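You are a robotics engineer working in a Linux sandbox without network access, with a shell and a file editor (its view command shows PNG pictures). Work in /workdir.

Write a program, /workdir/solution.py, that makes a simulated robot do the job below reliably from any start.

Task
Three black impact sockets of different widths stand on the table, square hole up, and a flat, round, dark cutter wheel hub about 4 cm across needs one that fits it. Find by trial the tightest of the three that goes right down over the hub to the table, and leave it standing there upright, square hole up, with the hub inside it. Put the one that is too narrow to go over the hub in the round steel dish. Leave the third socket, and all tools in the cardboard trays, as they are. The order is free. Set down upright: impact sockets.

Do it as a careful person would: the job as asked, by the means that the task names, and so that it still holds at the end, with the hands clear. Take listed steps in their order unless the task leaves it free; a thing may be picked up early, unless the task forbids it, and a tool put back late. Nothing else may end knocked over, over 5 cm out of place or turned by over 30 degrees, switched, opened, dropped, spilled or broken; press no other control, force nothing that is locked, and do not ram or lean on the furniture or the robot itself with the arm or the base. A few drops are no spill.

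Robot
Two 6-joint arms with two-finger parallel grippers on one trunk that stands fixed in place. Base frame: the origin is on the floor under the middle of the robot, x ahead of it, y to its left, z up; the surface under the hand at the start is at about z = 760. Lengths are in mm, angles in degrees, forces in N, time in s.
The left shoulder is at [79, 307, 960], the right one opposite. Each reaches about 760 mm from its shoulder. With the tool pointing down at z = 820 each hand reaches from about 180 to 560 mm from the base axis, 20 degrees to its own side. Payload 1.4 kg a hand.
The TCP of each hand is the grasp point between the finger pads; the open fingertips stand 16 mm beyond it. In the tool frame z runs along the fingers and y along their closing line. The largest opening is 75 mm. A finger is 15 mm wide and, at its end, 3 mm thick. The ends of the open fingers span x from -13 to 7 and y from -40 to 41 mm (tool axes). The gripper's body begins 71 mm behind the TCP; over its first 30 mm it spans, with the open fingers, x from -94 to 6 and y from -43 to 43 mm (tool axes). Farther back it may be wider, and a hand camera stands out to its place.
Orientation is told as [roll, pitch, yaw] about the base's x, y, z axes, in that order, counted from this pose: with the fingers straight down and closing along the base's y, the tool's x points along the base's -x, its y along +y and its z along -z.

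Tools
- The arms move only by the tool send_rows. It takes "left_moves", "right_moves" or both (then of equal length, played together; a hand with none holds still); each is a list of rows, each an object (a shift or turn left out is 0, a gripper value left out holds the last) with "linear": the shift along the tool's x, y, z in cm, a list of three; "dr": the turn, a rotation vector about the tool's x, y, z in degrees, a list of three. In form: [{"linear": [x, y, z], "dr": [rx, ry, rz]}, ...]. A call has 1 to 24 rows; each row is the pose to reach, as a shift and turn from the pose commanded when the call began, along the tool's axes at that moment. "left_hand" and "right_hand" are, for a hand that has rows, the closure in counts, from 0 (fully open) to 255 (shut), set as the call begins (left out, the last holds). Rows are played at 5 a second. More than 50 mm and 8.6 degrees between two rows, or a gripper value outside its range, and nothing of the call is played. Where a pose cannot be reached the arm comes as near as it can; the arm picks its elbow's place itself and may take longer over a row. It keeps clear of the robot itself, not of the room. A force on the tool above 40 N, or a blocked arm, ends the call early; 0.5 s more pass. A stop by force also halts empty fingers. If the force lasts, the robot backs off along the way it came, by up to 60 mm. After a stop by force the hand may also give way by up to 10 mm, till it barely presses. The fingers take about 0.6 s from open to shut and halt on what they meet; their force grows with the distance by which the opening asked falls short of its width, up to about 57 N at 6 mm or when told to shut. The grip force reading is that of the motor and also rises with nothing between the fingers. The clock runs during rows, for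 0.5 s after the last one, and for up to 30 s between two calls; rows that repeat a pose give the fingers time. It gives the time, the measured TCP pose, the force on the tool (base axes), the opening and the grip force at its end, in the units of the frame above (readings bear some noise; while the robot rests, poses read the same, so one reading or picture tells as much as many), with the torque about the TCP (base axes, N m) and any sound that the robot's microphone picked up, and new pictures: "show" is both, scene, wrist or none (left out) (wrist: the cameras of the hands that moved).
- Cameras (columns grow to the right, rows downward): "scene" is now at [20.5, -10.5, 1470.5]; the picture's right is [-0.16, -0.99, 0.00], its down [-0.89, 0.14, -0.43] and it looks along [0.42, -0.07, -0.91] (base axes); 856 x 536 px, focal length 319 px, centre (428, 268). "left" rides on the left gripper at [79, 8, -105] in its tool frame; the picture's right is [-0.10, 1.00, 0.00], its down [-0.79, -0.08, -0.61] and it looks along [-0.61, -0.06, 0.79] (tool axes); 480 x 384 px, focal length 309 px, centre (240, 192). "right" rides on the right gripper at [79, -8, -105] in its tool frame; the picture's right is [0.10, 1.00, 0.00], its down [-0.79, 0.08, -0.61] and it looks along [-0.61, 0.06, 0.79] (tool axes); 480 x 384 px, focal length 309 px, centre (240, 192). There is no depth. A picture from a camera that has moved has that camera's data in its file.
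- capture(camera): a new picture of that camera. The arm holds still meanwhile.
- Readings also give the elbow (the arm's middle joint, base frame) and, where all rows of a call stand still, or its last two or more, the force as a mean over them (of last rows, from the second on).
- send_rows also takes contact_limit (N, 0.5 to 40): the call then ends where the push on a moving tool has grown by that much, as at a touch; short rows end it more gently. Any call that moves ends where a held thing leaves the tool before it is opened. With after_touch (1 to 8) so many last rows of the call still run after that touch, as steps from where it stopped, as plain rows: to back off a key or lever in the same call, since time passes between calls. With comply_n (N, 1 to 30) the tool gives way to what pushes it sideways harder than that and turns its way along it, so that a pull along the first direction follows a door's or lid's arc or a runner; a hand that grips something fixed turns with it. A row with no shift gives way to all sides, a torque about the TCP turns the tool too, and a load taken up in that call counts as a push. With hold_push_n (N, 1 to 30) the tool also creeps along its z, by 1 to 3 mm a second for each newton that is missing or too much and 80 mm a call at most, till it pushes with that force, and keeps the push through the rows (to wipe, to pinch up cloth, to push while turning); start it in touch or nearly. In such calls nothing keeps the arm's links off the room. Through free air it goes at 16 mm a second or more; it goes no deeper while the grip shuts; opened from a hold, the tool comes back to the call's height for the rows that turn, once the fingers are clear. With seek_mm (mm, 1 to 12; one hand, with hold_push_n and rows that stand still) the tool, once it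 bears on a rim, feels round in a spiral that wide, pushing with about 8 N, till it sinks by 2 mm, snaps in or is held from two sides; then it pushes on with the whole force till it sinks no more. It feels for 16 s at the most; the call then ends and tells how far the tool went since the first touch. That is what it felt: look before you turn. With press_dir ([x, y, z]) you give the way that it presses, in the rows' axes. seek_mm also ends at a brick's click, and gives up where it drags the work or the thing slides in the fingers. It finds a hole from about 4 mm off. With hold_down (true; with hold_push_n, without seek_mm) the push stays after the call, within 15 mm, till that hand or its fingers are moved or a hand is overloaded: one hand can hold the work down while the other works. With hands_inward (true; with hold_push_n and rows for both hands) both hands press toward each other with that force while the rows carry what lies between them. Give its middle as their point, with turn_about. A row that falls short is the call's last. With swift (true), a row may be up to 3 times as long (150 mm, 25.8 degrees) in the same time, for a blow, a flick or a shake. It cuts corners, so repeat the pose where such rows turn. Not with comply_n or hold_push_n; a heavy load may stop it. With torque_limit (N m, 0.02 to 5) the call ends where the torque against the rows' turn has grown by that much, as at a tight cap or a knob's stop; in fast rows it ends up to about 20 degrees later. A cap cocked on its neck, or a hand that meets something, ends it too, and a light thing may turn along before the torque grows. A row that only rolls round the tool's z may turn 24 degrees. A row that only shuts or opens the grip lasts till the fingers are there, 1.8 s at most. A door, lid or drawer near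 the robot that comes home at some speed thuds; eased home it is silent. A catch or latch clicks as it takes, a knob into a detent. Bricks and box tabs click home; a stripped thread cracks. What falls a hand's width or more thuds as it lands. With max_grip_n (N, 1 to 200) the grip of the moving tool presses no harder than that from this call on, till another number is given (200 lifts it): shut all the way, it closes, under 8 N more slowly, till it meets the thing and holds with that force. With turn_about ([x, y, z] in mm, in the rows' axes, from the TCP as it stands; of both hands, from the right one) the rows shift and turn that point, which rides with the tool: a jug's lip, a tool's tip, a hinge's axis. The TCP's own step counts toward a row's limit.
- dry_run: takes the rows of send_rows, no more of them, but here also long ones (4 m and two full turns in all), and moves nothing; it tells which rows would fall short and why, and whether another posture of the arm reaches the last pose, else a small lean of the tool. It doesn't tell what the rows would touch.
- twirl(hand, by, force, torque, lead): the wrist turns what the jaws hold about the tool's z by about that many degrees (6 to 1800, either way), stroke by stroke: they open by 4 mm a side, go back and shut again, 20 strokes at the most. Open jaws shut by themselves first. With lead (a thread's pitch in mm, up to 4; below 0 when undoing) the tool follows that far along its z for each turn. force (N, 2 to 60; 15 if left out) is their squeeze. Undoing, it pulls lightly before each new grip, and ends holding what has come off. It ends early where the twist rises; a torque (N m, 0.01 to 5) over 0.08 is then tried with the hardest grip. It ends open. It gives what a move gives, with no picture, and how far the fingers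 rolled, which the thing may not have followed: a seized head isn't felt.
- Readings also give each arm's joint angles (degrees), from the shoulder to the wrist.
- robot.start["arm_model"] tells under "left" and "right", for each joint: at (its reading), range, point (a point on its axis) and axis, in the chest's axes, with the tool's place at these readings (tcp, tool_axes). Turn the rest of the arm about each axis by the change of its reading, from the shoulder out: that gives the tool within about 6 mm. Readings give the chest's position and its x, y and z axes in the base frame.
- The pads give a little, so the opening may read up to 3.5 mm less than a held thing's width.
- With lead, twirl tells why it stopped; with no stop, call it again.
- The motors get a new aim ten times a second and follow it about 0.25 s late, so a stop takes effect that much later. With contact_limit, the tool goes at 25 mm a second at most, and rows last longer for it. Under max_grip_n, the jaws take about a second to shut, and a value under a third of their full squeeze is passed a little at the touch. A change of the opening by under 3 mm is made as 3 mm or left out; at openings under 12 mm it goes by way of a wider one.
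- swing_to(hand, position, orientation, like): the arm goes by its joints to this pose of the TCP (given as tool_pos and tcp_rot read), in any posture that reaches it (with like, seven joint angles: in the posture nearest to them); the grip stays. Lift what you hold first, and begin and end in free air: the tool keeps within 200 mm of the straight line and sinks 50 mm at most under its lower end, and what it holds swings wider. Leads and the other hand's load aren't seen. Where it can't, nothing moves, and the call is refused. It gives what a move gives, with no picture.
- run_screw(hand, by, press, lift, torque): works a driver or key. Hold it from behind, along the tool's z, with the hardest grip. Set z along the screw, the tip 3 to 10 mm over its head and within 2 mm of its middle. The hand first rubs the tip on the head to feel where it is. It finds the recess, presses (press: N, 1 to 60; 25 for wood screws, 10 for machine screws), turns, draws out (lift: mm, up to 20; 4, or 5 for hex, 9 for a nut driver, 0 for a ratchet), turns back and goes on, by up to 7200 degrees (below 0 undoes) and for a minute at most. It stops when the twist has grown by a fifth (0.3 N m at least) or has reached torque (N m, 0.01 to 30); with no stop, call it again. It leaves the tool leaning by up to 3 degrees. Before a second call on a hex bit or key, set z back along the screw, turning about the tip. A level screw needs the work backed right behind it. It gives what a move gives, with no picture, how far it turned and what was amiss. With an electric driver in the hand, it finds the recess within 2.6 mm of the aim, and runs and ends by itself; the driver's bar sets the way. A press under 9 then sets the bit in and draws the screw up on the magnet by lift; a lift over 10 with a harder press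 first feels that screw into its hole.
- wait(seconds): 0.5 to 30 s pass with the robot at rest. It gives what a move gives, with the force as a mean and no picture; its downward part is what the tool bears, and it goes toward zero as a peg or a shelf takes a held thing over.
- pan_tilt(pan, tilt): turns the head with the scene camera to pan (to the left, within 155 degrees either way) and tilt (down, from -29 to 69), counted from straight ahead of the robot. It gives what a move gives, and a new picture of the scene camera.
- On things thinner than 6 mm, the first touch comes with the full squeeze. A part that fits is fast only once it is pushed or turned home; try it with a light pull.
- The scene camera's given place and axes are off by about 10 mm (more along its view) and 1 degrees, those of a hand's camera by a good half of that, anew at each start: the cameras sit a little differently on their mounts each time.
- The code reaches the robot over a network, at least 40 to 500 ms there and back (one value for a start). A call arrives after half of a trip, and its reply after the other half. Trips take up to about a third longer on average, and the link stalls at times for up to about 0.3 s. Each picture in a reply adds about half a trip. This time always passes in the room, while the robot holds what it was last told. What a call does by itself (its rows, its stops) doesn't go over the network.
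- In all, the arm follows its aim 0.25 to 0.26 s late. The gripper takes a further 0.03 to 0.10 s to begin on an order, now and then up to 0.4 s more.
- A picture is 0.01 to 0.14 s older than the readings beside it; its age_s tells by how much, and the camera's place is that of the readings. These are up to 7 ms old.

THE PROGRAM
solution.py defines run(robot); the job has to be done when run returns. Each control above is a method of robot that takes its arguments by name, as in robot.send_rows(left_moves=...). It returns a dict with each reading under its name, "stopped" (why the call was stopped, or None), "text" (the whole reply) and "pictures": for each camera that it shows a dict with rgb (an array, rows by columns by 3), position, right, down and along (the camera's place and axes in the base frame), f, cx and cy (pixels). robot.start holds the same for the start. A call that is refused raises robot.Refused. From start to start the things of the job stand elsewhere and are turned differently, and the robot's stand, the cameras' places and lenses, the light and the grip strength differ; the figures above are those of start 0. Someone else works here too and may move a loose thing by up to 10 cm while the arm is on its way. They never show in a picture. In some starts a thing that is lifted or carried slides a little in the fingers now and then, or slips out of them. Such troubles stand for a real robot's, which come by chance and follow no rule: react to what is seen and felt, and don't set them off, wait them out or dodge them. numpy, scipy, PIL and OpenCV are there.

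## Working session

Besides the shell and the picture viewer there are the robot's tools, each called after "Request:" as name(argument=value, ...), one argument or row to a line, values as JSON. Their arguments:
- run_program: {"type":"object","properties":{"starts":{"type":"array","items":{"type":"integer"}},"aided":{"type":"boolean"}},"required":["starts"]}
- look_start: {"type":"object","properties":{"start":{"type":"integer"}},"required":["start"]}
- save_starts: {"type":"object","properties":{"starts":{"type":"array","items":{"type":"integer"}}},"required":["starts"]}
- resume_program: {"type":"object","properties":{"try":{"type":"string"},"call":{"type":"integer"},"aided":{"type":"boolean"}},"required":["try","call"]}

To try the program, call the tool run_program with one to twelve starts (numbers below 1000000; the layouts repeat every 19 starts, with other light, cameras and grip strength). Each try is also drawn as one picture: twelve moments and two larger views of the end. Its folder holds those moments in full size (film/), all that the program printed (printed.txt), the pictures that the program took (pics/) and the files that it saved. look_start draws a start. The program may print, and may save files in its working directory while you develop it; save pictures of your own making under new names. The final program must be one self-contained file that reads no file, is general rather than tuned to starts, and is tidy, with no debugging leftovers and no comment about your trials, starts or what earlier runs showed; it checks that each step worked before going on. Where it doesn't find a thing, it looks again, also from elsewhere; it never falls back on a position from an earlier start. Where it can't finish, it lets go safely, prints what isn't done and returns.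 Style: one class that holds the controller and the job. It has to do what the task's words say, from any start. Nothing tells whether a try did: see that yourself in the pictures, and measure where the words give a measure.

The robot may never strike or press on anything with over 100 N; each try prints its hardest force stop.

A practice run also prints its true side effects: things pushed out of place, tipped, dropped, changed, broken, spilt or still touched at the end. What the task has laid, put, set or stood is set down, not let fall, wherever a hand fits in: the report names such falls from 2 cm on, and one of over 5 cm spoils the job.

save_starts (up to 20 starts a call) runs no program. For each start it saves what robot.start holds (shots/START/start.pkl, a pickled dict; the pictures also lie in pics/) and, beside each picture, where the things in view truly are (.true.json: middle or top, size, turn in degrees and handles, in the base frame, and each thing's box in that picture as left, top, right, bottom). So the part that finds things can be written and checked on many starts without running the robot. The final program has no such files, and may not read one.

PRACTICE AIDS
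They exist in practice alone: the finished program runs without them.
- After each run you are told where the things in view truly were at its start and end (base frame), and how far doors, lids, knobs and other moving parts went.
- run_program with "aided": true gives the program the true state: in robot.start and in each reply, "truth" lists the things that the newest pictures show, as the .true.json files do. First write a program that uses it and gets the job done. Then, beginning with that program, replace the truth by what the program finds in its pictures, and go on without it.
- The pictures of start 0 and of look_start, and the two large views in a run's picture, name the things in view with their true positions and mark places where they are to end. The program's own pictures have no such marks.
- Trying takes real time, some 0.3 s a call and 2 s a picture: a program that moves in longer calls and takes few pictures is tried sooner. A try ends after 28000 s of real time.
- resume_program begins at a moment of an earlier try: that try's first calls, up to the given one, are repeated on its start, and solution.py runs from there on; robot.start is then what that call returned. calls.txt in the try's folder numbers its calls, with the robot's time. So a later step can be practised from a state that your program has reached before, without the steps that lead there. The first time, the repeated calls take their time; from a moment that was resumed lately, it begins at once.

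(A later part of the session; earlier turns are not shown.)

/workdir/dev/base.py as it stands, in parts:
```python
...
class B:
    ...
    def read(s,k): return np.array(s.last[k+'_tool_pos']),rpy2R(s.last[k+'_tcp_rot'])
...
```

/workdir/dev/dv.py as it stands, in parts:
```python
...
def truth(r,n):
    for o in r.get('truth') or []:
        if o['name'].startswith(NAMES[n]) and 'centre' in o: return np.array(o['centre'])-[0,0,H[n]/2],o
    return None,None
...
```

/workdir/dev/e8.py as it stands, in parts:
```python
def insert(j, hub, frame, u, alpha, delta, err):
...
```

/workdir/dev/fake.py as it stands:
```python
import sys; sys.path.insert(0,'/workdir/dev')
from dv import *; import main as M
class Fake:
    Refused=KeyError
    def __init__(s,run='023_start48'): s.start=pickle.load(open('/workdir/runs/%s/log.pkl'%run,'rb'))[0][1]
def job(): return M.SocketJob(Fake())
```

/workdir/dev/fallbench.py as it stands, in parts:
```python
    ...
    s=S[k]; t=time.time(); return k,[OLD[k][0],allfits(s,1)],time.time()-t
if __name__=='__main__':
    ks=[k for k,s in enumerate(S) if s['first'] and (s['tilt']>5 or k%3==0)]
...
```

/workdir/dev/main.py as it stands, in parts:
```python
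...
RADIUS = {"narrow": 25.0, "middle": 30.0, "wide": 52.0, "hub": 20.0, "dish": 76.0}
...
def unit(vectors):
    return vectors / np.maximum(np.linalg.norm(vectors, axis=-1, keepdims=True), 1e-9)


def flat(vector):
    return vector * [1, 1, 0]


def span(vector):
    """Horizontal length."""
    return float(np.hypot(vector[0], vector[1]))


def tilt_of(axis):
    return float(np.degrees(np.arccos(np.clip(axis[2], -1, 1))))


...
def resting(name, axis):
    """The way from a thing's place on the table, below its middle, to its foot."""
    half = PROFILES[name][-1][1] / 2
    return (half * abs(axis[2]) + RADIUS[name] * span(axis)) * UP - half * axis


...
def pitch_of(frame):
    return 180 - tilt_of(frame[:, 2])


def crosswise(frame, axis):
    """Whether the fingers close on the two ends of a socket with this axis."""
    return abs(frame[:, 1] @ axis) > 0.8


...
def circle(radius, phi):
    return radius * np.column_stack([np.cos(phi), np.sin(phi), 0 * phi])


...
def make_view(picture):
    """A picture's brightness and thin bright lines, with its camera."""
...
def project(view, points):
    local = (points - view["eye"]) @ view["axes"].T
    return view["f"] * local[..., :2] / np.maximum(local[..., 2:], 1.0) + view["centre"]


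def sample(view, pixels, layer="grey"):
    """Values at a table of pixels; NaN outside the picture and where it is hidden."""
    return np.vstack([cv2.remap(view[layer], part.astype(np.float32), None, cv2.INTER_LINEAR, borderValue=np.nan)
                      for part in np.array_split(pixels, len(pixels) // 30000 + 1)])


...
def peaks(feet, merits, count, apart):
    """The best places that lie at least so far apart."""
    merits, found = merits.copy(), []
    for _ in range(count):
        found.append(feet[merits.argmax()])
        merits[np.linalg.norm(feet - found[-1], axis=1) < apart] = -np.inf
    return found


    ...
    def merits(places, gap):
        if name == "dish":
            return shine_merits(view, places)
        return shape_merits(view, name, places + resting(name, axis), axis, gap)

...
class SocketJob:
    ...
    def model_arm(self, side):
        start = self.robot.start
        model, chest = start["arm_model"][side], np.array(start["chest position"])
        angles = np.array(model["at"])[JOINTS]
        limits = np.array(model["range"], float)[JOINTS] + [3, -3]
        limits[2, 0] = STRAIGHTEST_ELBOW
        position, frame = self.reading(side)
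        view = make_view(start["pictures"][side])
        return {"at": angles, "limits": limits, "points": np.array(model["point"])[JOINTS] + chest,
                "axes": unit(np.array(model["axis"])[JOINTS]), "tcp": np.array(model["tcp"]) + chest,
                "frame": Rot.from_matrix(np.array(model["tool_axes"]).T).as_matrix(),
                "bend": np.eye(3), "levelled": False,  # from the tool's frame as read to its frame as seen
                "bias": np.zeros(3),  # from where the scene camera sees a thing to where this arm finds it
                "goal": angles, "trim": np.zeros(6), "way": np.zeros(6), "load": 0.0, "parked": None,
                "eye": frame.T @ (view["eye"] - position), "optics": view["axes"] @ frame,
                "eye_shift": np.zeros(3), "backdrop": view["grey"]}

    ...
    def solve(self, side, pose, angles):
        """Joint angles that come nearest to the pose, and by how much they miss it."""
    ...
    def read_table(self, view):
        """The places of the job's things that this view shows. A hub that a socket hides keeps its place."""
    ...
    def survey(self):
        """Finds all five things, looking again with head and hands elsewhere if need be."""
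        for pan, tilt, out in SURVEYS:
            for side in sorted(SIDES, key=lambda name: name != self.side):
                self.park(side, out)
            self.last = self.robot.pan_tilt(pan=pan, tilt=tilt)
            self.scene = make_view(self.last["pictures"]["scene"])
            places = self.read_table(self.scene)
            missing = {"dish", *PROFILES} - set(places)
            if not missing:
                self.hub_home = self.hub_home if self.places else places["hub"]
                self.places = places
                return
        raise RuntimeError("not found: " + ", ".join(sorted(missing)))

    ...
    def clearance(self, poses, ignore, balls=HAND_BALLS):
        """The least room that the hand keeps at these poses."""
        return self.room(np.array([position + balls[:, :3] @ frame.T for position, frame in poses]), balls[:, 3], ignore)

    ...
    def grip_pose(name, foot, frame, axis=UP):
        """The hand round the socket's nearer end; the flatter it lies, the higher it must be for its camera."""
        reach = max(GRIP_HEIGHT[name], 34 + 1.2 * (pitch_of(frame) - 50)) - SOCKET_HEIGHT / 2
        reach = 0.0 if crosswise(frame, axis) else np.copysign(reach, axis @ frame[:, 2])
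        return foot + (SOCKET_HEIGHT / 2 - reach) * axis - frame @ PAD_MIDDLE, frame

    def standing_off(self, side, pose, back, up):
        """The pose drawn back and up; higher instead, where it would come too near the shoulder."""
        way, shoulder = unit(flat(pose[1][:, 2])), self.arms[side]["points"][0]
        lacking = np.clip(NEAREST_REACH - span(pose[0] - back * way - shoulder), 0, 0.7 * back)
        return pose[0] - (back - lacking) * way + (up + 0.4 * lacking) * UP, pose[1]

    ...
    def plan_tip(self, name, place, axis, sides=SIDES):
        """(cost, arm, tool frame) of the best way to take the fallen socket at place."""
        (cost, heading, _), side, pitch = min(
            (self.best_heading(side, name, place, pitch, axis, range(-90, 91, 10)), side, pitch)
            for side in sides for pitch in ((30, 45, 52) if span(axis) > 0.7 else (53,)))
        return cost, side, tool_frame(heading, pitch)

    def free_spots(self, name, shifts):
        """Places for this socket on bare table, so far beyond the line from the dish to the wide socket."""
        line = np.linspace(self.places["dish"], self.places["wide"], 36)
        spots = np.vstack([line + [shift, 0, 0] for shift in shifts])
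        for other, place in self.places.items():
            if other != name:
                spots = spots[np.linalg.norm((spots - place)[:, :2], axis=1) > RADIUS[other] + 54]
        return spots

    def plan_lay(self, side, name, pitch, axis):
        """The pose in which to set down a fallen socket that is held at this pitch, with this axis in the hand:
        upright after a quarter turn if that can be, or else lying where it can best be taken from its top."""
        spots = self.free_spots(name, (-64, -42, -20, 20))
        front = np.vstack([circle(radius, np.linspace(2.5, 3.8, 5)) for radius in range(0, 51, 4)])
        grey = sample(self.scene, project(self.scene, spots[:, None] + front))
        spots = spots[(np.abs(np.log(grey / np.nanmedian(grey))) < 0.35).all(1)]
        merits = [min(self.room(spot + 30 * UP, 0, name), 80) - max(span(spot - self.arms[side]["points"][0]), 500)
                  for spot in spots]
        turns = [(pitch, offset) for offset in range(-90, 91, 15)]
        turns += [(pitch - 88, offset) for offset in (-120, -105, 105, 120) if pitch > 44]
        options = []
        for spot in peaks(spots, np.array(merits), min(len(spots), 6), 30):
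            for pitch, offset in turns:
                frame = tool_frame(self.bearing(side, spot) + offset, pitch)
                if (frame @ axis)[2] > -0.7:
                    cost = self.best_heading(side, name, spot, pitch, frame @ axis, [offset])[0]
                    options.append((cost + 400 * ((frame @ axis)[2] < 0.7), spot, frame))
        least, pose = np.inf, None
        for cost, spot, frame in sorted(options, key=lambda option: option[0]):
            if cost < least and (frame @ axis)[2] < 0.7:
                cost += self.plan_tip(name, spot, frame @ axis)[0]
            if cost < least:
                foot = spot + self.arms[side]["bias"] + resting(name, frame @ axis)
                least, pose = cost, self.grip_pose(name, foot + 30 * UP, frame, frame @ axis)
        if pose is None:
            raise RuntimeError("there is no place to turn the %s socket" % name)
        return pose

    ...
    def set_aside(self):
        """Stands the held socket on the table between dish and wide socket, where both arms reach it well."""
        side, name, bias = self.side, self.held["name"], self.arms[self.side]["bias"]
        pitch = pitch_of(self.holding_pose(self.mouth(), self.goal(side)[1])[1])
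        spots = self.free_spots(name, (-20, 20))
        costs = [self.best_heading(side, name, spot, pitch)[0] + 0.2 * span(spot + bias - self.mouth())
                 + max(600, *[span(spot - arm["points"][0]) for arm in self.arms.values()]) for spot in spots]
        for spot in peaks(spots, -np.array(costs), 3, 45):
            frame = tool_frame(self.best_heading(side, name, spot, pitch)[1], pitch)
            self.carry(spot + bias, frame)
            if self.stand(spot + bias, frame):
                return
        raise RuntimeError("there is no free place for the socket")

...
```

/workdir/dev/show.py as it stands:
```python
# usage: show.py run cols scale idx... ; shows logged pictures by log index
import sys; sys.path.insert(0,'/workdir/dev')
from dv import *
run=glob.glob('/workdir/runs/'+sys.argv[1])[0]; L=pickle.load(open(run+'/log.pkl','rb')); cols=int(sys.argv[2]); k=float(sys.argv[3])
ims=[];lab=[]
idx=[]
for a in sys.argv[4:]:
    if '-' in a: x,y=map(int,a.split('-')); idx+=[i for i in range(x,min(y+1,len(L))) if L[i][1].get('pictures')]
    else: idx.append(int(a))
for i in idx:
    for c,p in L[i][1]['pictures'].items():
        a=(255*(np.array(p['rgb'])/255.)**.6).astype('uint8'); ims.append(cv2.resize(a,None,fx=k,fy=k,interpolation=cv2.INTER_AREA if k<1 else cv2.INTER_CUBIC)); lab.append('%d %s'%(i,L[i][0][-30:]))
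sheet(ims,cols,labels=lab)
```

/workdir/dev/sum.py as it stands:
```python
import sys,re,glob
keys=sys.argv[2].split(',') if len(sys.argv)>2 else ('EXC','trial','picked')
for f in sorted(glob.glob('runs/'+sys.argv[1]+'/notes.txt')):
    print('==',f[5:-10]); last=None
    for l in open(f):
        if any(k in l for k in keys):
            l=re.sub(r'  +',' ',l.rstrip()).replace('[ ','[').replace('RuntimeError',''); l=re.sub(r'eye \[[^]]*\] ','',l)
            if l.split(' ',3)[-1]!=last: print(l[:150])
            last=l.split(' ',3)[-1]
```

```bash
cd /workdir; python - <<'E'
s=open('dev/main.py').read()
def rep(a,b):
    global s
    assert s.count(a)==1,(a,s.count(a)); s=s.replace(a,b)
rep('''                spots = spots[np.linalg.norm((spots - place)[:, :2], axis=1) > RADIUS[other] + 54]
        return spots
''','''                spots = spots[np.linalg.norm((spots - place)[:, :2], axis=1) > RADIUS[other] + 54]
        front = np.vstack([circle(radius, np.linspace(2.5, 3.8, 5)) for radius in range(0, 51, 4)])
        usual = np.nanmedian(sample(self.scene, project(self.scene, line[:, None] + front)))
        spots = [spot for spot in spots
                 if np.all(np.abs(sample(self.scene, project(self.scene, spot + front[None])) / usual - 1) < 0.3)]
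        if not spots:
            raise RuntimeError("there is no free place for the %s socket" % name)
        return np.array(spots)
''')
rep('''        front = np.vstack([circle(radius, np.linspace(2.5, 3.8, 5)) for radius in range(0, 51, 4)])
        grey = sample(self.scene, project(self.scene, spots[:, None] + front))
        spots = spots[(np.abs(np.log(grey / np.nanmedian(grey))) < 0.35).all(1)]
''','')
rep("self.free_spots(name, (-20, 20))","self.free_spots(name, (-42, -20, 20))")
rep("min(len(spots), 6), 30)","6, 30)")
rep('''    for _ in range(count):
        found.append(feet[merits.argmax()])
''','''    while len(found) < count and merits.max() > -np.inf:
        found.append(feet[merits.argmax()])
''')
open('dev/main.py','w').write(s)
E
cat > dev/chain.py <<'E'
# offline: plans the whole chain from a fallen socket to an upright one
import sys; sys.path.insert(0,'/workdir/dev')
from fake import *; import time
from multiprocessing import Pool
RUNS=['037_start21','037_start8','037_start15','037_start6','037_start9','036_start4','023_start48']
V={}
for run in RUNS:
    r=[r for t,r in pickle.load(open('/workdir/runs/%s/log.pkl'%run,'rb')) if r.get('call')=='pan_tilt'][0]; V[run]=M.make_view(r['pictures']['scene'])
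def one(seed):
    g=np.random.default_rng(seed); run=RUNS[seed%len(RUNS)]; j=job(); j.scene=V[run]; j.places=j.read_table(j.scene); P=j.places; name='narrow'
    while True:
        p=P['hub']+[g.uniform(-50,80),g.uniform(-190,90),0]
        if all(M.span(p-w)>M.RADIUS[o]+28 for o,w in P.items() if o!=name): break
    h=g.uniform(-180,180); ax=np.array([np.cos(np.radians(h)),np.sin(np.radians(h)),-.05]) if seed%6 else -M.UP
    P[name]=p; out='%2d hub %s at %s h%4d:'%(seed,P['hub'][:2],(p-P['hub'])[:2].round(),h if seed%6 else 999); t=time.time()
    for k in range(5):
        cost,side,fr=j.plan_tip(name,P[name],ax)
        if not np.isfinite(cost): return out+' UNREACHABLE'
        gp=j.grip_pose(name,P[name]+M.resting(name,ax),fr,ax); cl=j.clearance([j.standing_off(side,gp,*s) for s in M.APPROACH],name)
        cross=M.crosswise(fr,ax); held=M.unit(fr.T@ax*([0,1,0] if cross else [1,0,1]))
        try: pos,f2=j.plan_lay(side,name,M.pitch_of(fr),held)
        except RuntimeError as e: return out+' NOPLACE'
        ax=f2@held; spot=M.flat(pos-(j.grip_pose(name,M.resting(name,ax),f2,ax)[0]))+760*M.UP
        q,miss=j.solve(side,(pos,f2),j.arms[side]['at'])
        out+=' | %s%s p%d c%d cl%d -> %s t%d e%d m%d cl%d'%(side[0],'X' if cross else '',M.pitch_of(fr)+.5,cost,cl,(spot-P['hub'])[:2].round(),M.tilt_of(ax),q[2],miss,j.clearance([(pos-30*M.UP,f2)],name))
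        P[name]=spot
        if ax[2]>.7: return out+' OK %ds'%(time.time()-t)
        ax=M.unit(M.flat(ax))-.05*M.UP
    return out+' LOOP'
if __name__=='__main__':
    np.set_printoptions(precision=0)
    for o in Pool(2).imap(one,range(int(sys.argv[1]),int(sys.argv[2]))): print(o.replace('. ',' ').replace('.]',']').replace('  ',' '))
E
time OMP_NUM_THREADS=1 python dev/chain.py 0 42
```

```text
 0 hub [649 39] at [ 33 -114] h 999: | r p53 c64 cl7 -> [ -55 -128] t92 e53 m0 cl27 | rX p30 c294 cl6 -> [-55 -85] t90 e45 m0 cl28 | rX p45 c249 cl31 -> [-55 -85] t90 e57 m0 cl29 | r p52 c51 cl15 -> [ -55 -128] t4 e51 m0 cl34 OK 3s
 1 hub [646 -66] at [-31 76] h -67: | rX p45 c260 cl20 -> [ -58 -103] t90 e64 m0 cl29 | r p45 c36 cl24 -> [ -58 -134] t4 e74 m0 cl41 OK 5s
 2 hub [598 48] at [ -16 -106] h 113: | l p45 c41 cl30 -> [-60 164] t4 e70 m0 cl29 OK 0s
 3 hub [550 143] at [ -39 -124] h 108: | l p45 c38 cl30 -> [-60 181] t4 e90 m0 cl21 OK 0s
 4 hub [475 158] at [ 73 -47] h 171: | l p45 c29 cl29 -> [-59 110] t4 e111 m0 cl28 OK 0s
 5 hub [489 -5] at [55 36] h  5: | rX p52 c320 cl3 -> [-56 -85] t90 e109 m0 cl14 | r p45 c30 cl28 -> [ -55 -130] t4 e97 m0 cl41 OK 3s
 6 hub [510 -35] at [ 20 -94] h 999: | r p53 c25 cl24 -> [-57 -71] t92 e105 m0 cl0 | l p45 c48 cl25 -> [-56 170] t4 e91 m0 cl36 OK 1s
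 7 hub [649 39] at [ 51 -127] h -71: | rX p52 c563 cl-4 -> [-55 -85] t90 e67 m0 cl14 | r p52 c51 cl15 -> [ -55 -128] t4 e51 m0 cl34 OK 3s
 8 hub [646 -66] at [-7 86] h -65: | rX p52 c269 cl15 -> [ -58 -103] t90 e70 m0 cl14 | r p45 c36 cl24 -> [ -58 -134] t4 e74 m0 cl41 OK 6s
 9 hub [598 48] at [ 63 -110] h 37: | r p45 c458 cl3 -> [-58 -83] t93 e89 m0 cl27 | l p52 c158 cl9 -> [-60 164] t5 e71 m0 cl29 OK 2s
10 hub [550 143] at [ 74 -132] h 118: | l p45 c123 cl10 -> [-60 181] t5 e90 m0 cl21 OK 0s
11 hub [475 158] at [-33 -50] h 36: | lX p52 c278 cl9 -> [-59 110] t90 e98 m0 cl14 | l p45 c17 cl30 -> [-59 110] t4 e111 m0 cl28 OK 6s
12 hub [489 -5] at [-17 75] h 999: | r p53 c27 cl24 -> [-57 48] t92 e61 m0 cl20 | l p45 c32 cl30 -> [-59 181] t4 e102 m0 cl37 OK 1s
13 hub [510 -35] at [62 49] h 111: | l p45 c475 cl-5 -> [-56 170] t4 e91 m0 cl36 OK 0s
14 hub [649 39] at [ 58 -89] h 72: | rX p52 c2434 cl15 -> [-55 -85] t90 e87 m0 cl14 | l p45 c41 cl30 -> [-61 178] t4 e75 m0 cl41 OK 3s
15 hub [646 -66] at [40 38] h -56: | rX p52 c523 cl7 -> [ -58 -103] t90 e70 m0 cl14 | r p45 c36 cl24 -> [ -58 -134] t4 e74 m0 cl41 OK 6s
16 hub [598 48] at [ 24 -69] h-146: | r p52 c44 cl14 -> [ -57 -126] t4 e47 m0 cl41 OK 0s
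17 hub [550 143] at [ 60 -145] h 20: | lX p45 c734 cl-7 -> [-59 137] t90 e105 m0 cl25 | l p45 c31 cl30 -> [-60 181] t4 e90 m0 cl21 OK 7s
18 hub [475 158] at [ 76 -32] h 999: | l p53 c35 cl24 -> [-58 -72] t92 e95 m0 cl26 | r p45 c47 cl14 -> [ -57 -133] t4 e71 m0 cl32 OK 2s
19 hub [489 -5] at [ 5 69] h -81: | r p45 c134 cl12 -> [ -55 -130] t4 e97 m0 cl41 OK 0s
20 hub [510 -35] at [-14 -61] h-136: | r p45 c30 cl26 -> [ -57 -132] t4 e95 m0 cl41 OK 0s
21 hub [649 39] at [ 52 -20] h 75: | lX p52 c1541 cl15 -> [-60 134] t90 e70 m0 cl14 | l p45 c36 cl25 -> [-61 178] t4 e75 m0 cl41 OK 5s
22 hub [646 -66] at [ -2 -134] h-148: | rX p52 c385 cl8 -> [ -58 -103] t90 e70 m0 cl14 | r p45 c36 cl24 -> [ -58 -134] t4 e74 m0 cl41 OK 6s
23 hub [598 48] at [35 49] h-107: | r p52 c783 cl13 -> [ -57 -126] t5 e47 m0 cl41 OK 0s
24 hub [550 143] at [ -7 -77] h 999: | l p53 c26 cl24 -> [-56 -83] t91 e66 m0 cl24 | r p45 c66 cl26 -> [ -55 -128] t4 e74 m0 cl25 OK 2s
25 hub [475 158] at [-22 -87] h-179: | l p45 c31 cl29 -> [-59 110] t4 e111 m0 cl28 OK 0s
26 hub [489 -5] at [ 14 -124] h-155: | rX p30 c278 cl19 -> [-56 -85] t90 e98 m0 cl28 | r p45 c30 cl28 -> [ -55 -130] t4 e97 m0 cl41 OK 3s
27 hub [510 -35] at [ 41 -102] h-136: | r p52 c90 cl7 -> [ -57 -132] t4 e96 m0 cl41 OK 0s
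28 hub [649 39] at [61 58] h 95: | lX p52 c1503 cl-18 -> [-60 134] t90 e70 m0 cl14 | l p45 c36 cl25 -> [-61 178] t4 e75 m0 cl41 OK 5s
29 hub [646 -66] at [-43 -48] h  6: | r p45 c332 cl24 -> [-57 47] t92 e55 m0 cl14 | l p52 c180 cl5 -> [-57 183] t5 e60 m0 cl41 OK 5s
30 hub [598 48] at [-19 -70] h 999: | r p53 c29 cl23 -> [-58 -83] t92 e67 m0 cl27 | rX p45 c256 cl27 -> [-58 -83] t90 e61 m0 cl29 | r p45 c36 cl26 -> [ -57 -126] t4 e47 m0 cl40 OK 2s
31 hub [550 143] at [ 37 -58] h 63: | lX p45 c258 cl22 -> [-59 137] t90 e105 m0 cl25 | l p45 c31 cl30 -> [-60 181] t4 e90 m0 cl21 OK 7s
32 hub [475 158] at [ -1 -100] h 67: | l p45 c73 cl11 -> [-59 110] t4 e111 m0 cl28 OK 0s
33 hub [489 -5] at [ 68 -119] h 31: | rX p30 c304 cl18 -> [-56 -85] t90 e111 m0 cl28 | l p45 c27 cl30 -> [-59 181] t4 e102 m0 cl37 OK 2s
34 hub [510 -35] at [-49 54] h -92: | r p45 c42 cl19 -> [ -57 -132] t4 e95 m0 cl41 OK 0s
35 hub [649 39] at [ -6 -62] h 156: | l p52 c72 cl6 -> [-61 178] t4 e72 m0 cl40 OK 0s
36 hub [646 -66] at [-27 -78] h 999: | r p53 c29 cl24 -> [ -58 -103] t92 e69 m0 cl27 | rX p45 c256 cl26 -> [ -58 -103] t90 e64 m0 cl29 | r p45 c36 cl24 -> [ -58 -134] t4 e74 m0 cl41 OK 6s
37 hub [598 48] at [ -9 -64] h 173: | l p52 c85 cl8 -> [-60 164] t4 e71 m0 cl29 OK 0s
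38 hub [550 143] at [ 13 -120] h 79: | l p45 c231 cl2 -> [-60 181] t5 e90 m0 cl21 OK 0s
39 hub [475 158] at [ -32 -104] h 28: | l p45 c159 cl11 -> [-59 110] t5 e111 m0 cl28 OK 0s
40 hub [489 -5] at [ 12 -95] h 36: | lX p45 c253 cl27 -> [-58 137] t90 e85 m0 cl24 | l p45 c20 cl30 -> [-59 181] t4 e102 m0 cl37 OK 4s
41 hub [510 -35] at [74 25] h-134: | r p45 c37 cl22 -> [ -57 -132] t4 e95 m0 cl41 OK 0s
real	1m33.440s
user	3m2.987s
sys	0m0.409s
```

```bash
cd /workdir; (cat dev/main.py dev/wrap.py; echo "ORIG='037_start21'; ROUNDS=12; STATE={'too_narrow':True}") > solution.py; grep -n "pan_tilt" runs/037_start21/calls.txt | head -5; grep -n "pan_tilt" runs/037_start6/calls.txt | head -5
```

```text
11:11 14.3 s pan_tilt
37:37 51.9 s pan_tilt
125:125 176.0 s pan_tilt
217:217 301.4 s pan_tilt
222:222 316.6 s pan_tilt
13:13 16.2 s pan_tilt
34:34 45.7 s pan_tilt
80:80 107.1 s pan_tilt
102:102 141.0 s pan_tilt
172:172 240.3 s pan_tilt
```

Request:
resume_program(
  try="037_start21",
  call=222,
  aided=true,
)

```text
start 21: the program ran to its end; ended at 1137 s after 567 calls; force stops 0; side effects: none; picture: runs/038_start21/film.png
truly, at the start (base frame, mm): large impact socket middle [690.0, 170.0, 788.0], turned -90.0 degrees; cutter wheel hub middle [650.0, 50.0, 767.0], turned -90.0 degrees; loose impact socket middle [710.0, -50.0, 788.0], turned -90.0 degrees; dish top [660.0, -200.0, 774.0], turned -90.0 degrees; giant impact socket middle [650.0, 320.0, 802.0], turned -90.0 degrees
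truly, at the end (base frame, mm): large impact socket middle [656.0, 56.0, 788.0], turned -71.0 degrees; loose impact socket middle [664.0, -198.0, 802.0], turned -22.0 degrees; dish top [660.0, -201.0, 774.0], turned -90.0 degrees; giant impact socket middle [650.0, 320.0, 802.0], turned -90.0 degrees; vice screw bar middle [451.0, -710.0, 806.0], turned to 0.0 degrees (shut 0.0, open 200.0); steel flat bar middle [600.0, -520.0, 764.0], turned -90.0 degrees; vice jaw middle [525.0, -710.0, 830.0], slid to 0.0 (shut 0.0, open 80.0)
truly, parts that move: vice jaw slides from 0 (shut) to 80 (open) mm: 0 at the start, 0 to 0 on the way, 0 at the end; pliers handle turns from 0 (shut) to 32 (open) degrees: 1.2 at the start, 1.2 to 1.2 on the way, 1.2 at the end; oil sprayer trigger turns from 0 (shut) to 20 (open) degrees: -0 at the start, -0 to -0 on the way, -0 at the end; vice screw bar turns from 0 (shut) to 200 (open) degrees: 0 at the start, 0 to 0 on the way, 0 at the end
Starting over: the socket left the fingers
Starting over: the socket left the fingers
Starting over: the socket left the fingers
Starting over: the hub is not where it was
Done: the narrowest socket stands in the dish, the next one over the hub.
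```

```bash
cd /workdir; python dev/sum.py '038*' EXC,first,gripped,put\ down,trial,stood | cut -c1-200; python - <<'E'
import sys; sys.path.insert(0,'/workdir/dev')
from dv import *
L=pickle.load(open('runs/038_start21/log.pkl','rb'))
print([(i,truth(r,'narrow')[0].tolist(),truth(r,'narrow')[1]['tilt']) for i,(t,r) in enumerate(L) if r.get('call')=='pan_tilt'])
print([i for i,(t,r) in enumerate(L) if 'find_hub/look' in t and r.get('pictures')])
E
```

```text
== 038_start21
 15 345.6 first right narrow axis [-1.1 99.9 -5.2] bias [3.2 14.6 -0.6] true [659.0 -54.0 757.0] 94
 31 370.3 first right narrow axis [-0.7 99.9 -5.2] bias [5.8 13.2 -3.0] true [659.0 -54.0 757.0] 94
 47 395.6 gripped right head 2 axis [0.0 100.0 0.0] w 55.8 q3 54
 62 417.9 put down [557.5 -42.7 818.4] [21.7 47.5 83.9 8.5 63.9 -27.0]
 85 453.3 first right narrow axis [-84.8 52.7 -5.2] bias [7.8 19.9 -1.8] true [575.0 -1.0 757.0] 94
102 479.0 first left narrow axis [-86.4 50.0 -5.2] bias [8.6 8.8 -1.4] true [575.0 -1.0 757.0] 94
118 504.9 gripped left head -31 axis [73.6 -0.0 -67.7] w 49.1 q3 82
121 510.6 EXC /pick/tip/skim/move/swing ('the socket left the fingers')
143 547.0 first right narrow axis [-79.8 60.1 -5.2] bias [8.3 19.3 -1.3] true [596.0 8.0 757.0] 94
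160 572.9 first left narrow axis [-81.4 57.8 -5.2] bias [10.3 8.7 -2.6] true [596.0 8.0 757.0] 94
176 598.8 gripped left head -30 axis [74.3 0.0 -66.9] w 49.5 q3 76
179 604.3 EXC /pick/tip/skim/move/swing ('the socket left the fingers')
201 640.3 first right narrow axis [-84.5 53.2 -5.2] bias [9.1 20.6 -1.2] true [602.0 18.0 757.0] 94
218 666.7 first left narrow axis [-86.4 50.1 -5.2] bias [9.6 10.4 -1.3] true [602.0 18.0 757.0] 94
234 692.4 gripped left head -29 axis [73.8 0.0 -67.5] w 49.1 q3 76
257 722.5 put down [578.1 86.3 838.5] [36.1 65.6 49.8 56.7 126.3 -106.1]
289 764.6 first left narrow axis [-0.0 0.0 100.0] bias [6.5 10.7 1.3] true [601.0 117.0 760.0] 0
307 788.9 gripped left head -20 axis [-69.5 -0.3 -71.9] w 47.6 q3 85
314 799.8 EXC /set_aside/carry/skim/move/swing ('the socket left the fingers')
331 824.3 first left middle axis [0.0 -0.0 100.0] bias [8.0 11.5 0.0] true [690.0 170.0 760.0] 0
353 853.6 gripped left head -13 axis [-81.9 -0.3 -57.4] w 56.9 q3 70
364 865.9 EXC /try_on_hub/find_hub ('the hub is not where it was')
395 904.4 stood True aim [618.5 -27.4 764.1] true {'middle': ([619.0, -18.0, 760.0], 0), 'narrow': ([593.0, 101.0, 760.0], 0)}
414 931.7 first left middle axis [-0.0 0.0 100.0] bias [5.3 3.1 1.1] true [619.0 -18.0 760.0] 0
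433 957.2 gripped left head -30 axis [-81.7 0.2 -57.6] w 56.9 q3 70
465 994.4 trial True [1.5 0.5 5.1] true [656.0 55.0 766.0] 1 hub [656.0 55.0 760.0]
477 1009.6 stood True aim [658.8 49.1 770.4] true {'middle': ([656.0, 56.0, 760.0], 0), 'narrow': ([593.0, 101.0, 760.0], 0)}
498 1045.2 first right narrow axis [0.0 -0.0 100.0] bias [1.3 16.8 -0.6] true [593.0 101.0 760.0] 0
517 1071.3 gripped right head 16 axis [-82.2 -1.1 -56.9] w 44.1 q3 50
557 1120.5 stood True aim [667.2 -200.3 775.3] true {'middle': ([656.0, 56.0, 760.0], 0), 'narrow': ([664.0, -198.0, 774.0], 0)}
[(6, [659.0, -54.0, 757.0], 94), (76, [575.0, -1.0, 757.0], 94), (134, [596.0, 8.0, 757.0], 94), (192, [602.0, 18.0, 757.0], 94), (281, [601.0, 117.0, 760.0], 0), (323, [593.0, 101.0, 760.0], 0), (405, [593.0, 101.0, 760.0], 0), (488, [593.0, 101.0, 760.0], 0), (567, [664.0, -198.0, 774.0], 0)]
[364, 442]
```

```bash
cd /workdir; cat > dev/tr.py <<'E'
import sys; sys.path.insert(0,'/workdir/dev')
from dv import *
L=pickle.load(open(glob.glob('/workdir/runs/'+sys.argv[1])[0]+'/log.pkl','rb')); side=sys.argv[2]; n=sys.argv[3]
for a in sys.argv[4:]:
    x,y=map(int,a.split('-'))
    for i in range(x,y+1):
        t,r=L[i]; p,o=truth(r,n)
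        print(i,r.get('t'),t[-26:],r.get('call')[:5],r.get(side+'_tool_pos'),r.get(side+'_tcp_rot'),r.get(side+'_gripper_width'),r.get(side+'_grasp_force'),None if p is None else (o['centre'],o.get('tilt')),str(r.get('stopped') or '')[:40])
E
python dev/tr.py 038_start21 right narrow 46-70; python dev/tr.py 038_start21 left narrow 114-123 174-181 233-238 252-262
```

```text
46 394.4 /pick/tip/grip/move/swing swing [667.9, -56.7, 787.4] [-3.6, -51.8, 4.1] 55.8 58.7 ([660.0, -54.0, 785.0], 92) 
47 395.6 /pick/tip/grip/move/swing swing [668.4, -56.6, 788.4] [-3.5, -51.9, 4.0] 55.8 58.8 ([660.0, -54.0, 785.0], 92) 
48 399.3 /pick/tip/skim/move/swing swing [665.5, -58.1, 808.7] [-4.2, -50.8, 4.6] 55.8 58.3 ([657.0, -55.0, 804.0], 92) 
49 400.5 /pick/tip/skim/move/swing swing [658.1, -45.4, 815.8] [-4.1, -49.6, 13.7] 55.8 59.3 ([649.0, -43.0, 811.0], 92) 
50 401.8 /pick/tip/skim/move/swing swing [646.6, -34.2, 811.7] [-3.3, -47.8, 23.2] 55.8 58.4 ([638.0, -33.0, 808.0], 92) 
51 403.0 /pick/tip/skim/move/swing swing [636.7, -24.0, 814.2] [-3.3, -47.8, 33.0] 55.8 58.9 ([628.0, -24.0, 809.0], 92) 
52 404.3 /pick/tip/skim/move/swing swing [625.1, -13.8, 814.8] [-2.9, -47.9, 42.0] 55.8 59.0 ([617.0, -15.0, 810.0], 92) 
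53 405.5 /pick/tip/skim/move/swing swing [610.2, -3.8, 813.2] [-2.8, -49.0, 51.6] 55.8 58.8 ([603.0, -6.0, 808.0], 91) 
54 406.8 /pick/tip/skim/move/swing swing [596.0, 6.0, 814.3] [-2.9, -51.4, 61.3] 55.8 58.5 ([589.0, 4.0, 808.0], 91) 
55 408.0 ck/tip/put_down/move/swing swing [589.8, 2.7, 806.2] [-1.3, -49.8, 59.9] 55.8 58.3 ([584.0, 0.0, 801.0], 90) 
56 409.2 ck/tip/put_down/move/swing swing [580.6, -3.5, 789.4] [0.7, -46.9, 57.9] 55.8 58.7 ([574.0, -6.0, 785.0], 89) 
57 410.4 ck/tip/put_down/move/swing swing [580.1, -3.3, 789.3] [0.8, -46.8, 57.9] 55.8 58.1 ([574.0, -6.0, 785.0], 89) 
58 411.6 ck/tip/put_down/move/swing swing [580.0, -4.1, 788.4] [0.7, -46.7, 58.0] 55.8 58.5 ([574.0, -6.0, 785.0], 89) 
59 414.2 /pick/tip/put_down/let_go send_ [579.3, -2.9, 788.2] [0.7, -46.7, 58.1] 74.9 0.1 ([575.0, -1.0, 785.0], 94) 
60 415.4 put_down/let_go/move/swing swing [570.3, -16.1, 792.9] [1.0, -45.8, 57.6] 74.9 0.0 ([575.0, -1.0, 785.0], 94) 
61 416.7 put_down/let_go/move/swing swing [565.6, -28.8, 809.4] [0.5, -46.7, 58.2] 74.9 0.1 ([575.0, -1.0, 785.0], 94) 
62 417.9 put_down/let_go/move/swing swing [557.5, -42.7, 818.4] [0.6, -46.6, 58.1] 74.9 0.1 ([575.0, -1.0, 785.0], 94) 
63 419.1 /survey/park/move/swing swing [552.1, -53.9, 846.9] [0.2, -47.2, 58.6] 74.9 0.0 ([575.0, -1.0, 785.0], 94) 
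64 420.4 /survey/park/move/swing swing [545.3, -66.1, 873.1] [0.7, -46.8, 58.0] 74.9 0.0 ([575.0, -1.0, 785.0], 94) 
65 421.6 /survey/park/move/swing swing [538.5, -77.8, 900.2] [0.8, -46.7, 58.0] 74.9 0.1 ([575.0, -1.0, 785.0], 94) 
66 422.8 /survey/park/move/swing swing [537.5, -123.8, 916.0] [2.8, -44.1, 48.3] 74.9 0.0 ([575.0, -1.0, 785.0], 94) 
67 424.0 /survey/park/move/swing swing [536.2, -172.0, 929.8] [4.4, -40.8, 38.6] 74.9 0.0 ([575.0, -1.0, 785.0], 94) 
68 425.2 /survey/park/move/swing swing [525.1, -215.1, 947.6] [4.3, -38.3, 29.7] 74.9 0.1 ([575.0, -1.0, 785.0], 94) 
69 426.5 /survey/park/move/swing swing [512.9, -259.7, 959.7] [4.8, -34.6, 20.5] 74.9 0.1 ([575.0, -1.0, 785.0], 94) 
70 427.7 /survey/park/move/swing swing [491.7, -298.0, 975.5] [4.5, -32.8, 12.2] 74.9 0.1 ([575.0, -1.0, 785.0], 94) 
114 499.5 /pick/tip/grip/look wait [568.5, -5.6, 786.9] [0.1, -47.1, -31.8] 74.9 0.0 ([575.0, -1.0, 785.0], 94) 
115 None /pick/tip/grip/look captu None None None None ([575.0, -1.0, 785.0], 94) 
116 502.6 /pick/tip/grip send_ [568.3, -6.4, 786.8] [-0.4, -47.1, -31.3] 49.1 59.3 ([575.0, -1.0, 785.0], 94) 
117 503.8 /pick/tip/grip/move/swing swing [569.3, -5.9, 788.4] [-0.3, -47.3, -31.3] 49.1 58.7 ([575.0, -1.0, 785.0], 94) 
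118 504.9 /pick/tip/grip/move/swing swing [569.3, -6.1, 789.1] [-0.3, -47.2, -31.3] 49.1 59.3 ([575.0, 0.0, 785.0], 94) 
119 506.5 /pick/tip/skim/move/swing swing [575.2, -9.4, 822.4] [-0.3, -48.4, -31.2] 49.9 0.1 ([581.0, -7.0, 787.0], 84) 
120 508.1 /pick/tip/skim/move/swing wait [590.3, -17.6, 862.4] [-0.2, -54.7, -31.2] 0.0 42.6 ([596.0, 8.0, 785.0], 94) 
121 510.6 /pick/tip/skim/move/swing send_ [590.1, -17.6, 862.5] [-0.2, -54.6, -31.3] 74.9 0.1 ([596.0, 8.0, 785.0], 94) 
122 511.9 /survey/park/move/swing swing [573.1, -7.4, 880.5] [-0.2, -54.3, -31.3] 74.9 0.2 ([596.0, 8.0, 785.0], 94) 
123 513.1 /survey/park/move/swing swing [556.3, 3.8, 899.7] [-0.2, -54.5, -31.2] 74.9 0.0 ([596.0, 8.0, 785.0], 94) 
174 596.4 /pick/tip/grip send_ [588.5, 3.3, 787.1] [0.0, -46.9, -29.8] 49.5 59.1 ([596.0, 9.0, 785.0], 94) 
175 597.6 /pick/tip/grip/move/swing swing [589.5, 3.6, 788.7] [0.0, -47.1, -29.8] 49.5 59.0 ([596.0, 9.0, 785.0], 94) 
176 598.8 /pick/tip/grip/move/swing swing [589.9, 4.7, 789.9] [0.0, -47.0, -29.6] 49.5 59.4 ([596.0, 9.0, 785.0], 94) 
177 600.3 /pick/tip/skim/move/swing swing [607.9, -6.1, 860.1] [0.3, -53.6, -29.9] 40.6 0.1 ([599.0, 15.0, 785.0], 94) 
178 602.0 /pick/tip/skim/move/swing wait [610.4, -7.3, 863.7] [0.3, -54.3, -29.9] 0.0 44.9 ([602.0, 18.0, 785.0], 94) 
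179 604.3 /pick/tip/skim/move/swing send_ [610.5, -7.6, 863.9] [0.3, -54.3, -29.9] 74.5 0.0 ([602.0, 18.0, 785.0], 94) 
180 605.6 /survey/park/move/swing swing [592.9, 2.3, 880.4] [0.2, -54.2, -29.8] 74.5 0.0 ([602.0, 18.0, 785.0], 94) 
181 606.8 /survey/park/move/swing swing [575.9, 12.0, 899.4] [0.2, -54.4, -29.8] 74.5 0.0 ([602.0, 18.0, 785.0], 94) 
233 691.1 /pick/tip/grip/move/swing swing [597.1, 13.4, 790.1] [-0.5, -47.4, -28.7] 49.1 58.9 ([602.0, 19.0, 785.0], 94) 
234 692.4 /pick/tip/grip/move/swing swing [598.4, 14.6, 791.5] [-0.5, -47.5, -28.5] 49.1 58.5 ([602.0, 19.0, 785.0], 94) 
235 694.0 /pick/tip/skim/move/swing swing [595.5, 13.9, 814.8] [-0.4, -46.6, -28.8] 49.1 59.5 ([600.0, 20.0, 808.0], 93) 
236 695.2 /pick/tip/skim/move/swing swing [599.7, 26.2, 819.2] [10.2, -44.1, -39.8] 49.1 58.5 ([605.0, 31.0, 813.0], 91) 
237 696.5 /pick/tip/skim/move/swing swing [601.8, 37.0, 822.4] [18.9, -39.6, -49.8] 49.1 59.0 ([607.0, 42.0, 816.0], 88) 
238 697.7 /pick/tip/skim/move/swing swing [603.7, 48.1, 824.5] [25.1, -33.1, -58.1] 49.1 58.7 ([609.0, 52.0, 818.0], 83) 
252 715.3 ck/tip/put_down/move/swing swing [610.6, 116.7, 809.3] [-2.6, 37.3, -140.7] 49.1 58.9 ([612.0, 124.0, 793.0], 14) 
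253 716.5 ck/tip/put_down/move/swing swing [610.7, 117.4, 808.6] [-2.7, 37.2, -140.7] 49.1 59.3 ([612.0, 124.0, 793.0], 15) 
254 718.7 /pick/tip/put_down/let_go send_ [610.6, 117.3, 808.5] [-2.7, 37.2, -140.8] 74.9 0.1 ([601.0, 117.0, 788.0], 0) 
255 719.9 put_down/let_go/move/swing swing [598.5, 109.3, 812.2] [-3.6, 36.7, -141.4] 74.9 0.1 ([601.0, 117.0, 788.0], 0) 
256 721.2 put_down/let_go/move/swing swing [587.5, 97.3, 825.6] [-3.5, 36.8, -141.5] 74.9 0.1 ([601.0, 117.0, 788.0], 0) 
257 722.5 put_down/let_go/move/swing swing [578.1, 86.3, 838.5] [-2.2, 37.0, -140.3] 74.9 0.0 ([601.0, 117.0, 788.0], 0) 
258 723.7 /survey/park/move/swing swing [564.0, 71.8, 869.2] [-3.0, 36.9, -141.0] 74.9 0.0 ([601.0, 117.0, 788.0], 0) 
259 724.9 /survey/park/move/swing swing [557.5, 66.3, 884.7] [-3.0, 36.9, -140.9] 74.9 0.1 ([601.0, 117.0, 788.0], 0) 
260 726.1 /survey/park/move/swing swing [550.0, 58.3, 902.4] [-1.9, 37.5, -140.4] 74.9 0.1 ([601.0, 117.0, 788.0], 0) 
261 727.4 /survey/park/move/swing swing [551.1, 91.8, 912.7] [1.8, 36.4, -130.5] 74.9 0.1 ([601.0, 117.0, 788.0], 0) 
262 728.6 /survey/park/move/swing swing [556.7, 122.5, 923.4] [7.4, 33.6, -119.8] 74.9 0.0 ([601.0, 117.0, 788.0], 0) 
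```

```bash
cd /workdir; python dev/show.py 038_start21 3 1 31 45 116 174 364 442
```

```text
(no output)
```

View /tmp/m.png

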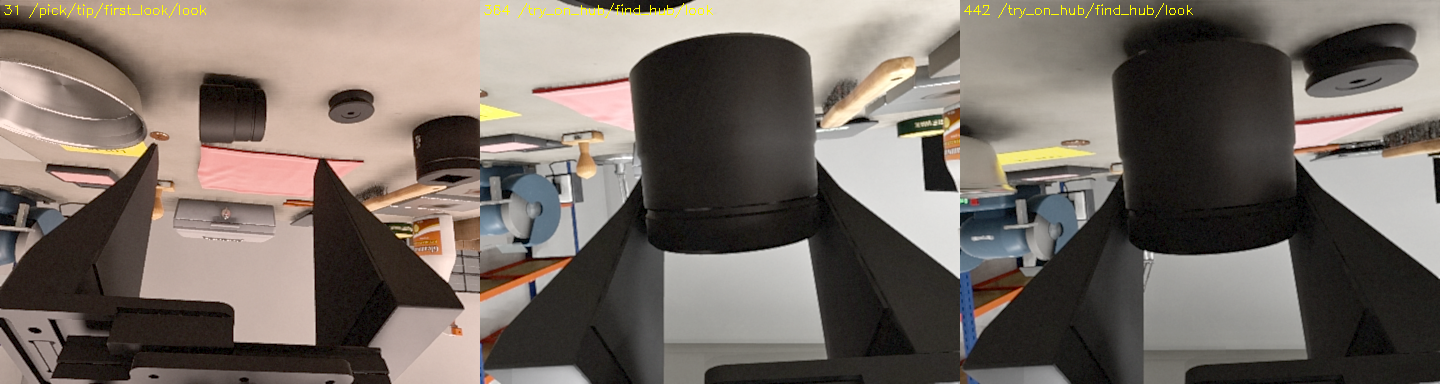

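```bash
cd /workdir; grep -l "hub is not" runs/0[23]*/notes.txt; grep -h "hub is not" runs/0[23]*/notes.txt | cut -c1-120; python dev/sum.py '037_start3' EXC,first,gripped,plan,survey,trial,stood | cut -c1-200; python dev/tr.py 037_start3 left middle 163-172; python dev/show.py 037_start3 3 1 160-173
```

```text
runs/023_start10/notes.txt
runs/023_start40/notes.txt
runs/037_start3/notes.txt
runs/038_start21/notes.txt
 66  68.6 EXC /try_on_hub/find_hub RuntimeError('the hub is not where it was')
121 124.4 EXC /try_on_hub/find_hub RuntimeError('the hub is not where it was')
 49  60.7 EXC /try_on_hub/find_hub RuntimeError('the hub is not where it was')
172 212.3 EXC /try_on_hub/find_hub RuntimeError('the hub is not where it was')
364 865.9 EXC /try_on_hub/find_hub RuntimeError('the hub is not where it was')
== 037_start3
 11 13.5 survey {'dish': [-6.0, 11.0, 0.0], 'wide': [4.0, 25.0, 0.0], 'middle': [0.0, 18.0, 0.0], 'narrow': [-5.0, 12.0, 0.0], 'hub': [-3.0, 15.0, 0.0
 11 13.5 plan left pitch 44 [-30, -23, -45]
 19 25.0 first left narrow axis [-0.0 0.0 100.0] bias [5.2 -21.9 3.8] true [560.0 0.0 760.0] 0
 19 25.0 plan left pitch 44 [-30, -23, -45]
 23 30.0 EXC /pick/grip ('the narrow socket is not where it was')
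 32 41.8 survey {'dish': [-6.0, 11.0, 0.0], 'wide': [4.0, 25.0, 0.0], 'middle': [0.0, 18.0, 0.0], 'narrow': [-3.0, 13.0, 0.0], 'hub': [-3.0, 15.0, 0.0
 32 41.8 plan left pitch 44 [-32, -23, -45]
 40 53.6 first left narrow axis [-0.0 -0.0 100.0] bias [1.5 -20.3 3.1] true [573.0 76.0 760.0] 0
 40 53.6 plan left pitch 44 [-32, -23, -45]
 58 76.2 gripped left head -32 axis [-71.6 -0.1 -69.8] w 44.3 q3 92
 86 106.7 trial False [8.0 -4.8 13.2] true [505.0 95.0 774.0] 5 hub [510.0 93.0 760.0]
124 150.6 stood True aim [506.6 -161.3 781.5] true {'middle': ([540.0, 220.0, 760.0], 0), 'narrow': ([509.0, -154.0, 774.0], 0)}
138 170.2 survey {'dish': [-6.0, 11.0, 0.0], 'wide': [4.0, 25.0, 0.0], 'middle': [0.0, 18.0, 0.0], 'narrow': [-5.0, 9.0, -0.0], 'hub': [-3.0, 15.0, 0.
138 170.2 plan left pitch 44 [-7, -23]
144 179.7 first left middle axis [-0.0 -0.0 100.0] bias [4.8 -23.5 3.7] true [540.0 220.0 760.0] 0
144 179.7 plan left pitch 44 [-7, -23]
163 203.3 gripped left head -7 axis [-68.8 0.2 -72.6] w 58.7 q3 114
172 212.3 EXC /try_on_hub/find_hub ('the hub is not where it was')
204 249.0 stood True aim [487.5 11.1 766.2] true {'middle': ([487.0, 17.0, 760.0], 0), 'narrow': ([509.0, -154.0, 774.0], 0)}
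214 262.1 survey {'dish': [-6.0, 11.0, 0.0], 'wide': [4.0, 25.0, 0.0], 'middle': [-5.0, 13.0, 0.0], 'narrow': [-7.0, 11.0, -0.0], 'hub': [-3.0, 15.0, 
214 262.1 plan left pitch 44 [-33, -23]
222 273.7 first left middle axis [-0.0 -0.0 100.0] bias [5.7 -25.7 4.8] true [487.0 17.0 760.0] 0
222 273.7 plan left pitch 44 [-33, -23]
241 296.9 gripped left head -33 axis [-68.8 -0.2 -72.6] w 58.7 q3 106
269 326.8 trial True [1.4 -0.4 3.5] true [511.0 93.0 765.0] 0 hub [511.0 93.0 760.0]
281 340.9 stood True aim [515.0 88.8 769.6] true {'middle': ([511.0, 93.0, 760.0], 0), 'narrow': ([509.0, -154.0, 774.0], 0)}
291 353.9 survey {'dish': [-6.0, 11.0, 0.0], 'wide': [4.0, 25.0, 0.0], 'middle': [-3.0, 14.0, 0.0], 'narrow': [-7.0, 11.0, -0.0], 'hub': [-3.0, 15.0, 
163 203.3 /pick/grip/move/swing swing [545.9, 219.8, 801.4] [-1.0, -46.4, -6.6] 58.7 51.4 ([540.0, 220.0, 788.0], 0) 
164 204.4 _hub/carry/lift/move/swing swing [547.4, 218.1, 813.1] [-1.3, -46.0, -6.6] 58.7 51.8 ([541.0, 219.0, 799.0], 0) 
165 205.8 on_hub/find_hub/carry/look wait [548.3, 218.6, 813.9] [-1.1, -46.1, -6.6] 58.7 52.0 ([542.0, 219.0, 800.0], 0) 
166 None on_hub/find_hub/carry/look captu None None None None ([542.0, 219.0, 800.0], 0) 
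167 207.6 _hub/carry/skim/move/swing swing [550.6, 218.2, 816.1] [-1.2, -46.1, -6.5] 58.7 51.7 ([545.0, 219.0, 803.0], 0) 
168 208.7 _hub/carry/skim/move/swing swing [537.8, 195.0, 810.1] [-1.2, -45.7, -11.6] 58.7 52.2 ([532.0, 198.0, 796.0], 1) 
169 209.8 _hub/carry/skim/move/swing swing [529.3, 172.2, 814.0] [-1.1, -46.0, -17.0] 58.7 51.4 ([524.0, 176.0, 800.0], 1) 
170 211.0 _hub/carry/skim/move/swing swing [515.6, 150.1, 810.8] [-1.1, -45.3, -22.8] 58.7 52.1 ([511.0, 155.0, 797.0], 1) 
171 212.3 /try_on_hub/find_hub/look wait [515.6, 150.2, 810.8] [-1.1, -45.3, -22.7] 58.7 51.7 ([511.0, 155.0, 797.0], 1) 
172 None /try_on_hub/find_hub/look captu None None None None ([511.0, 155.0, 797.0], 1) 
```

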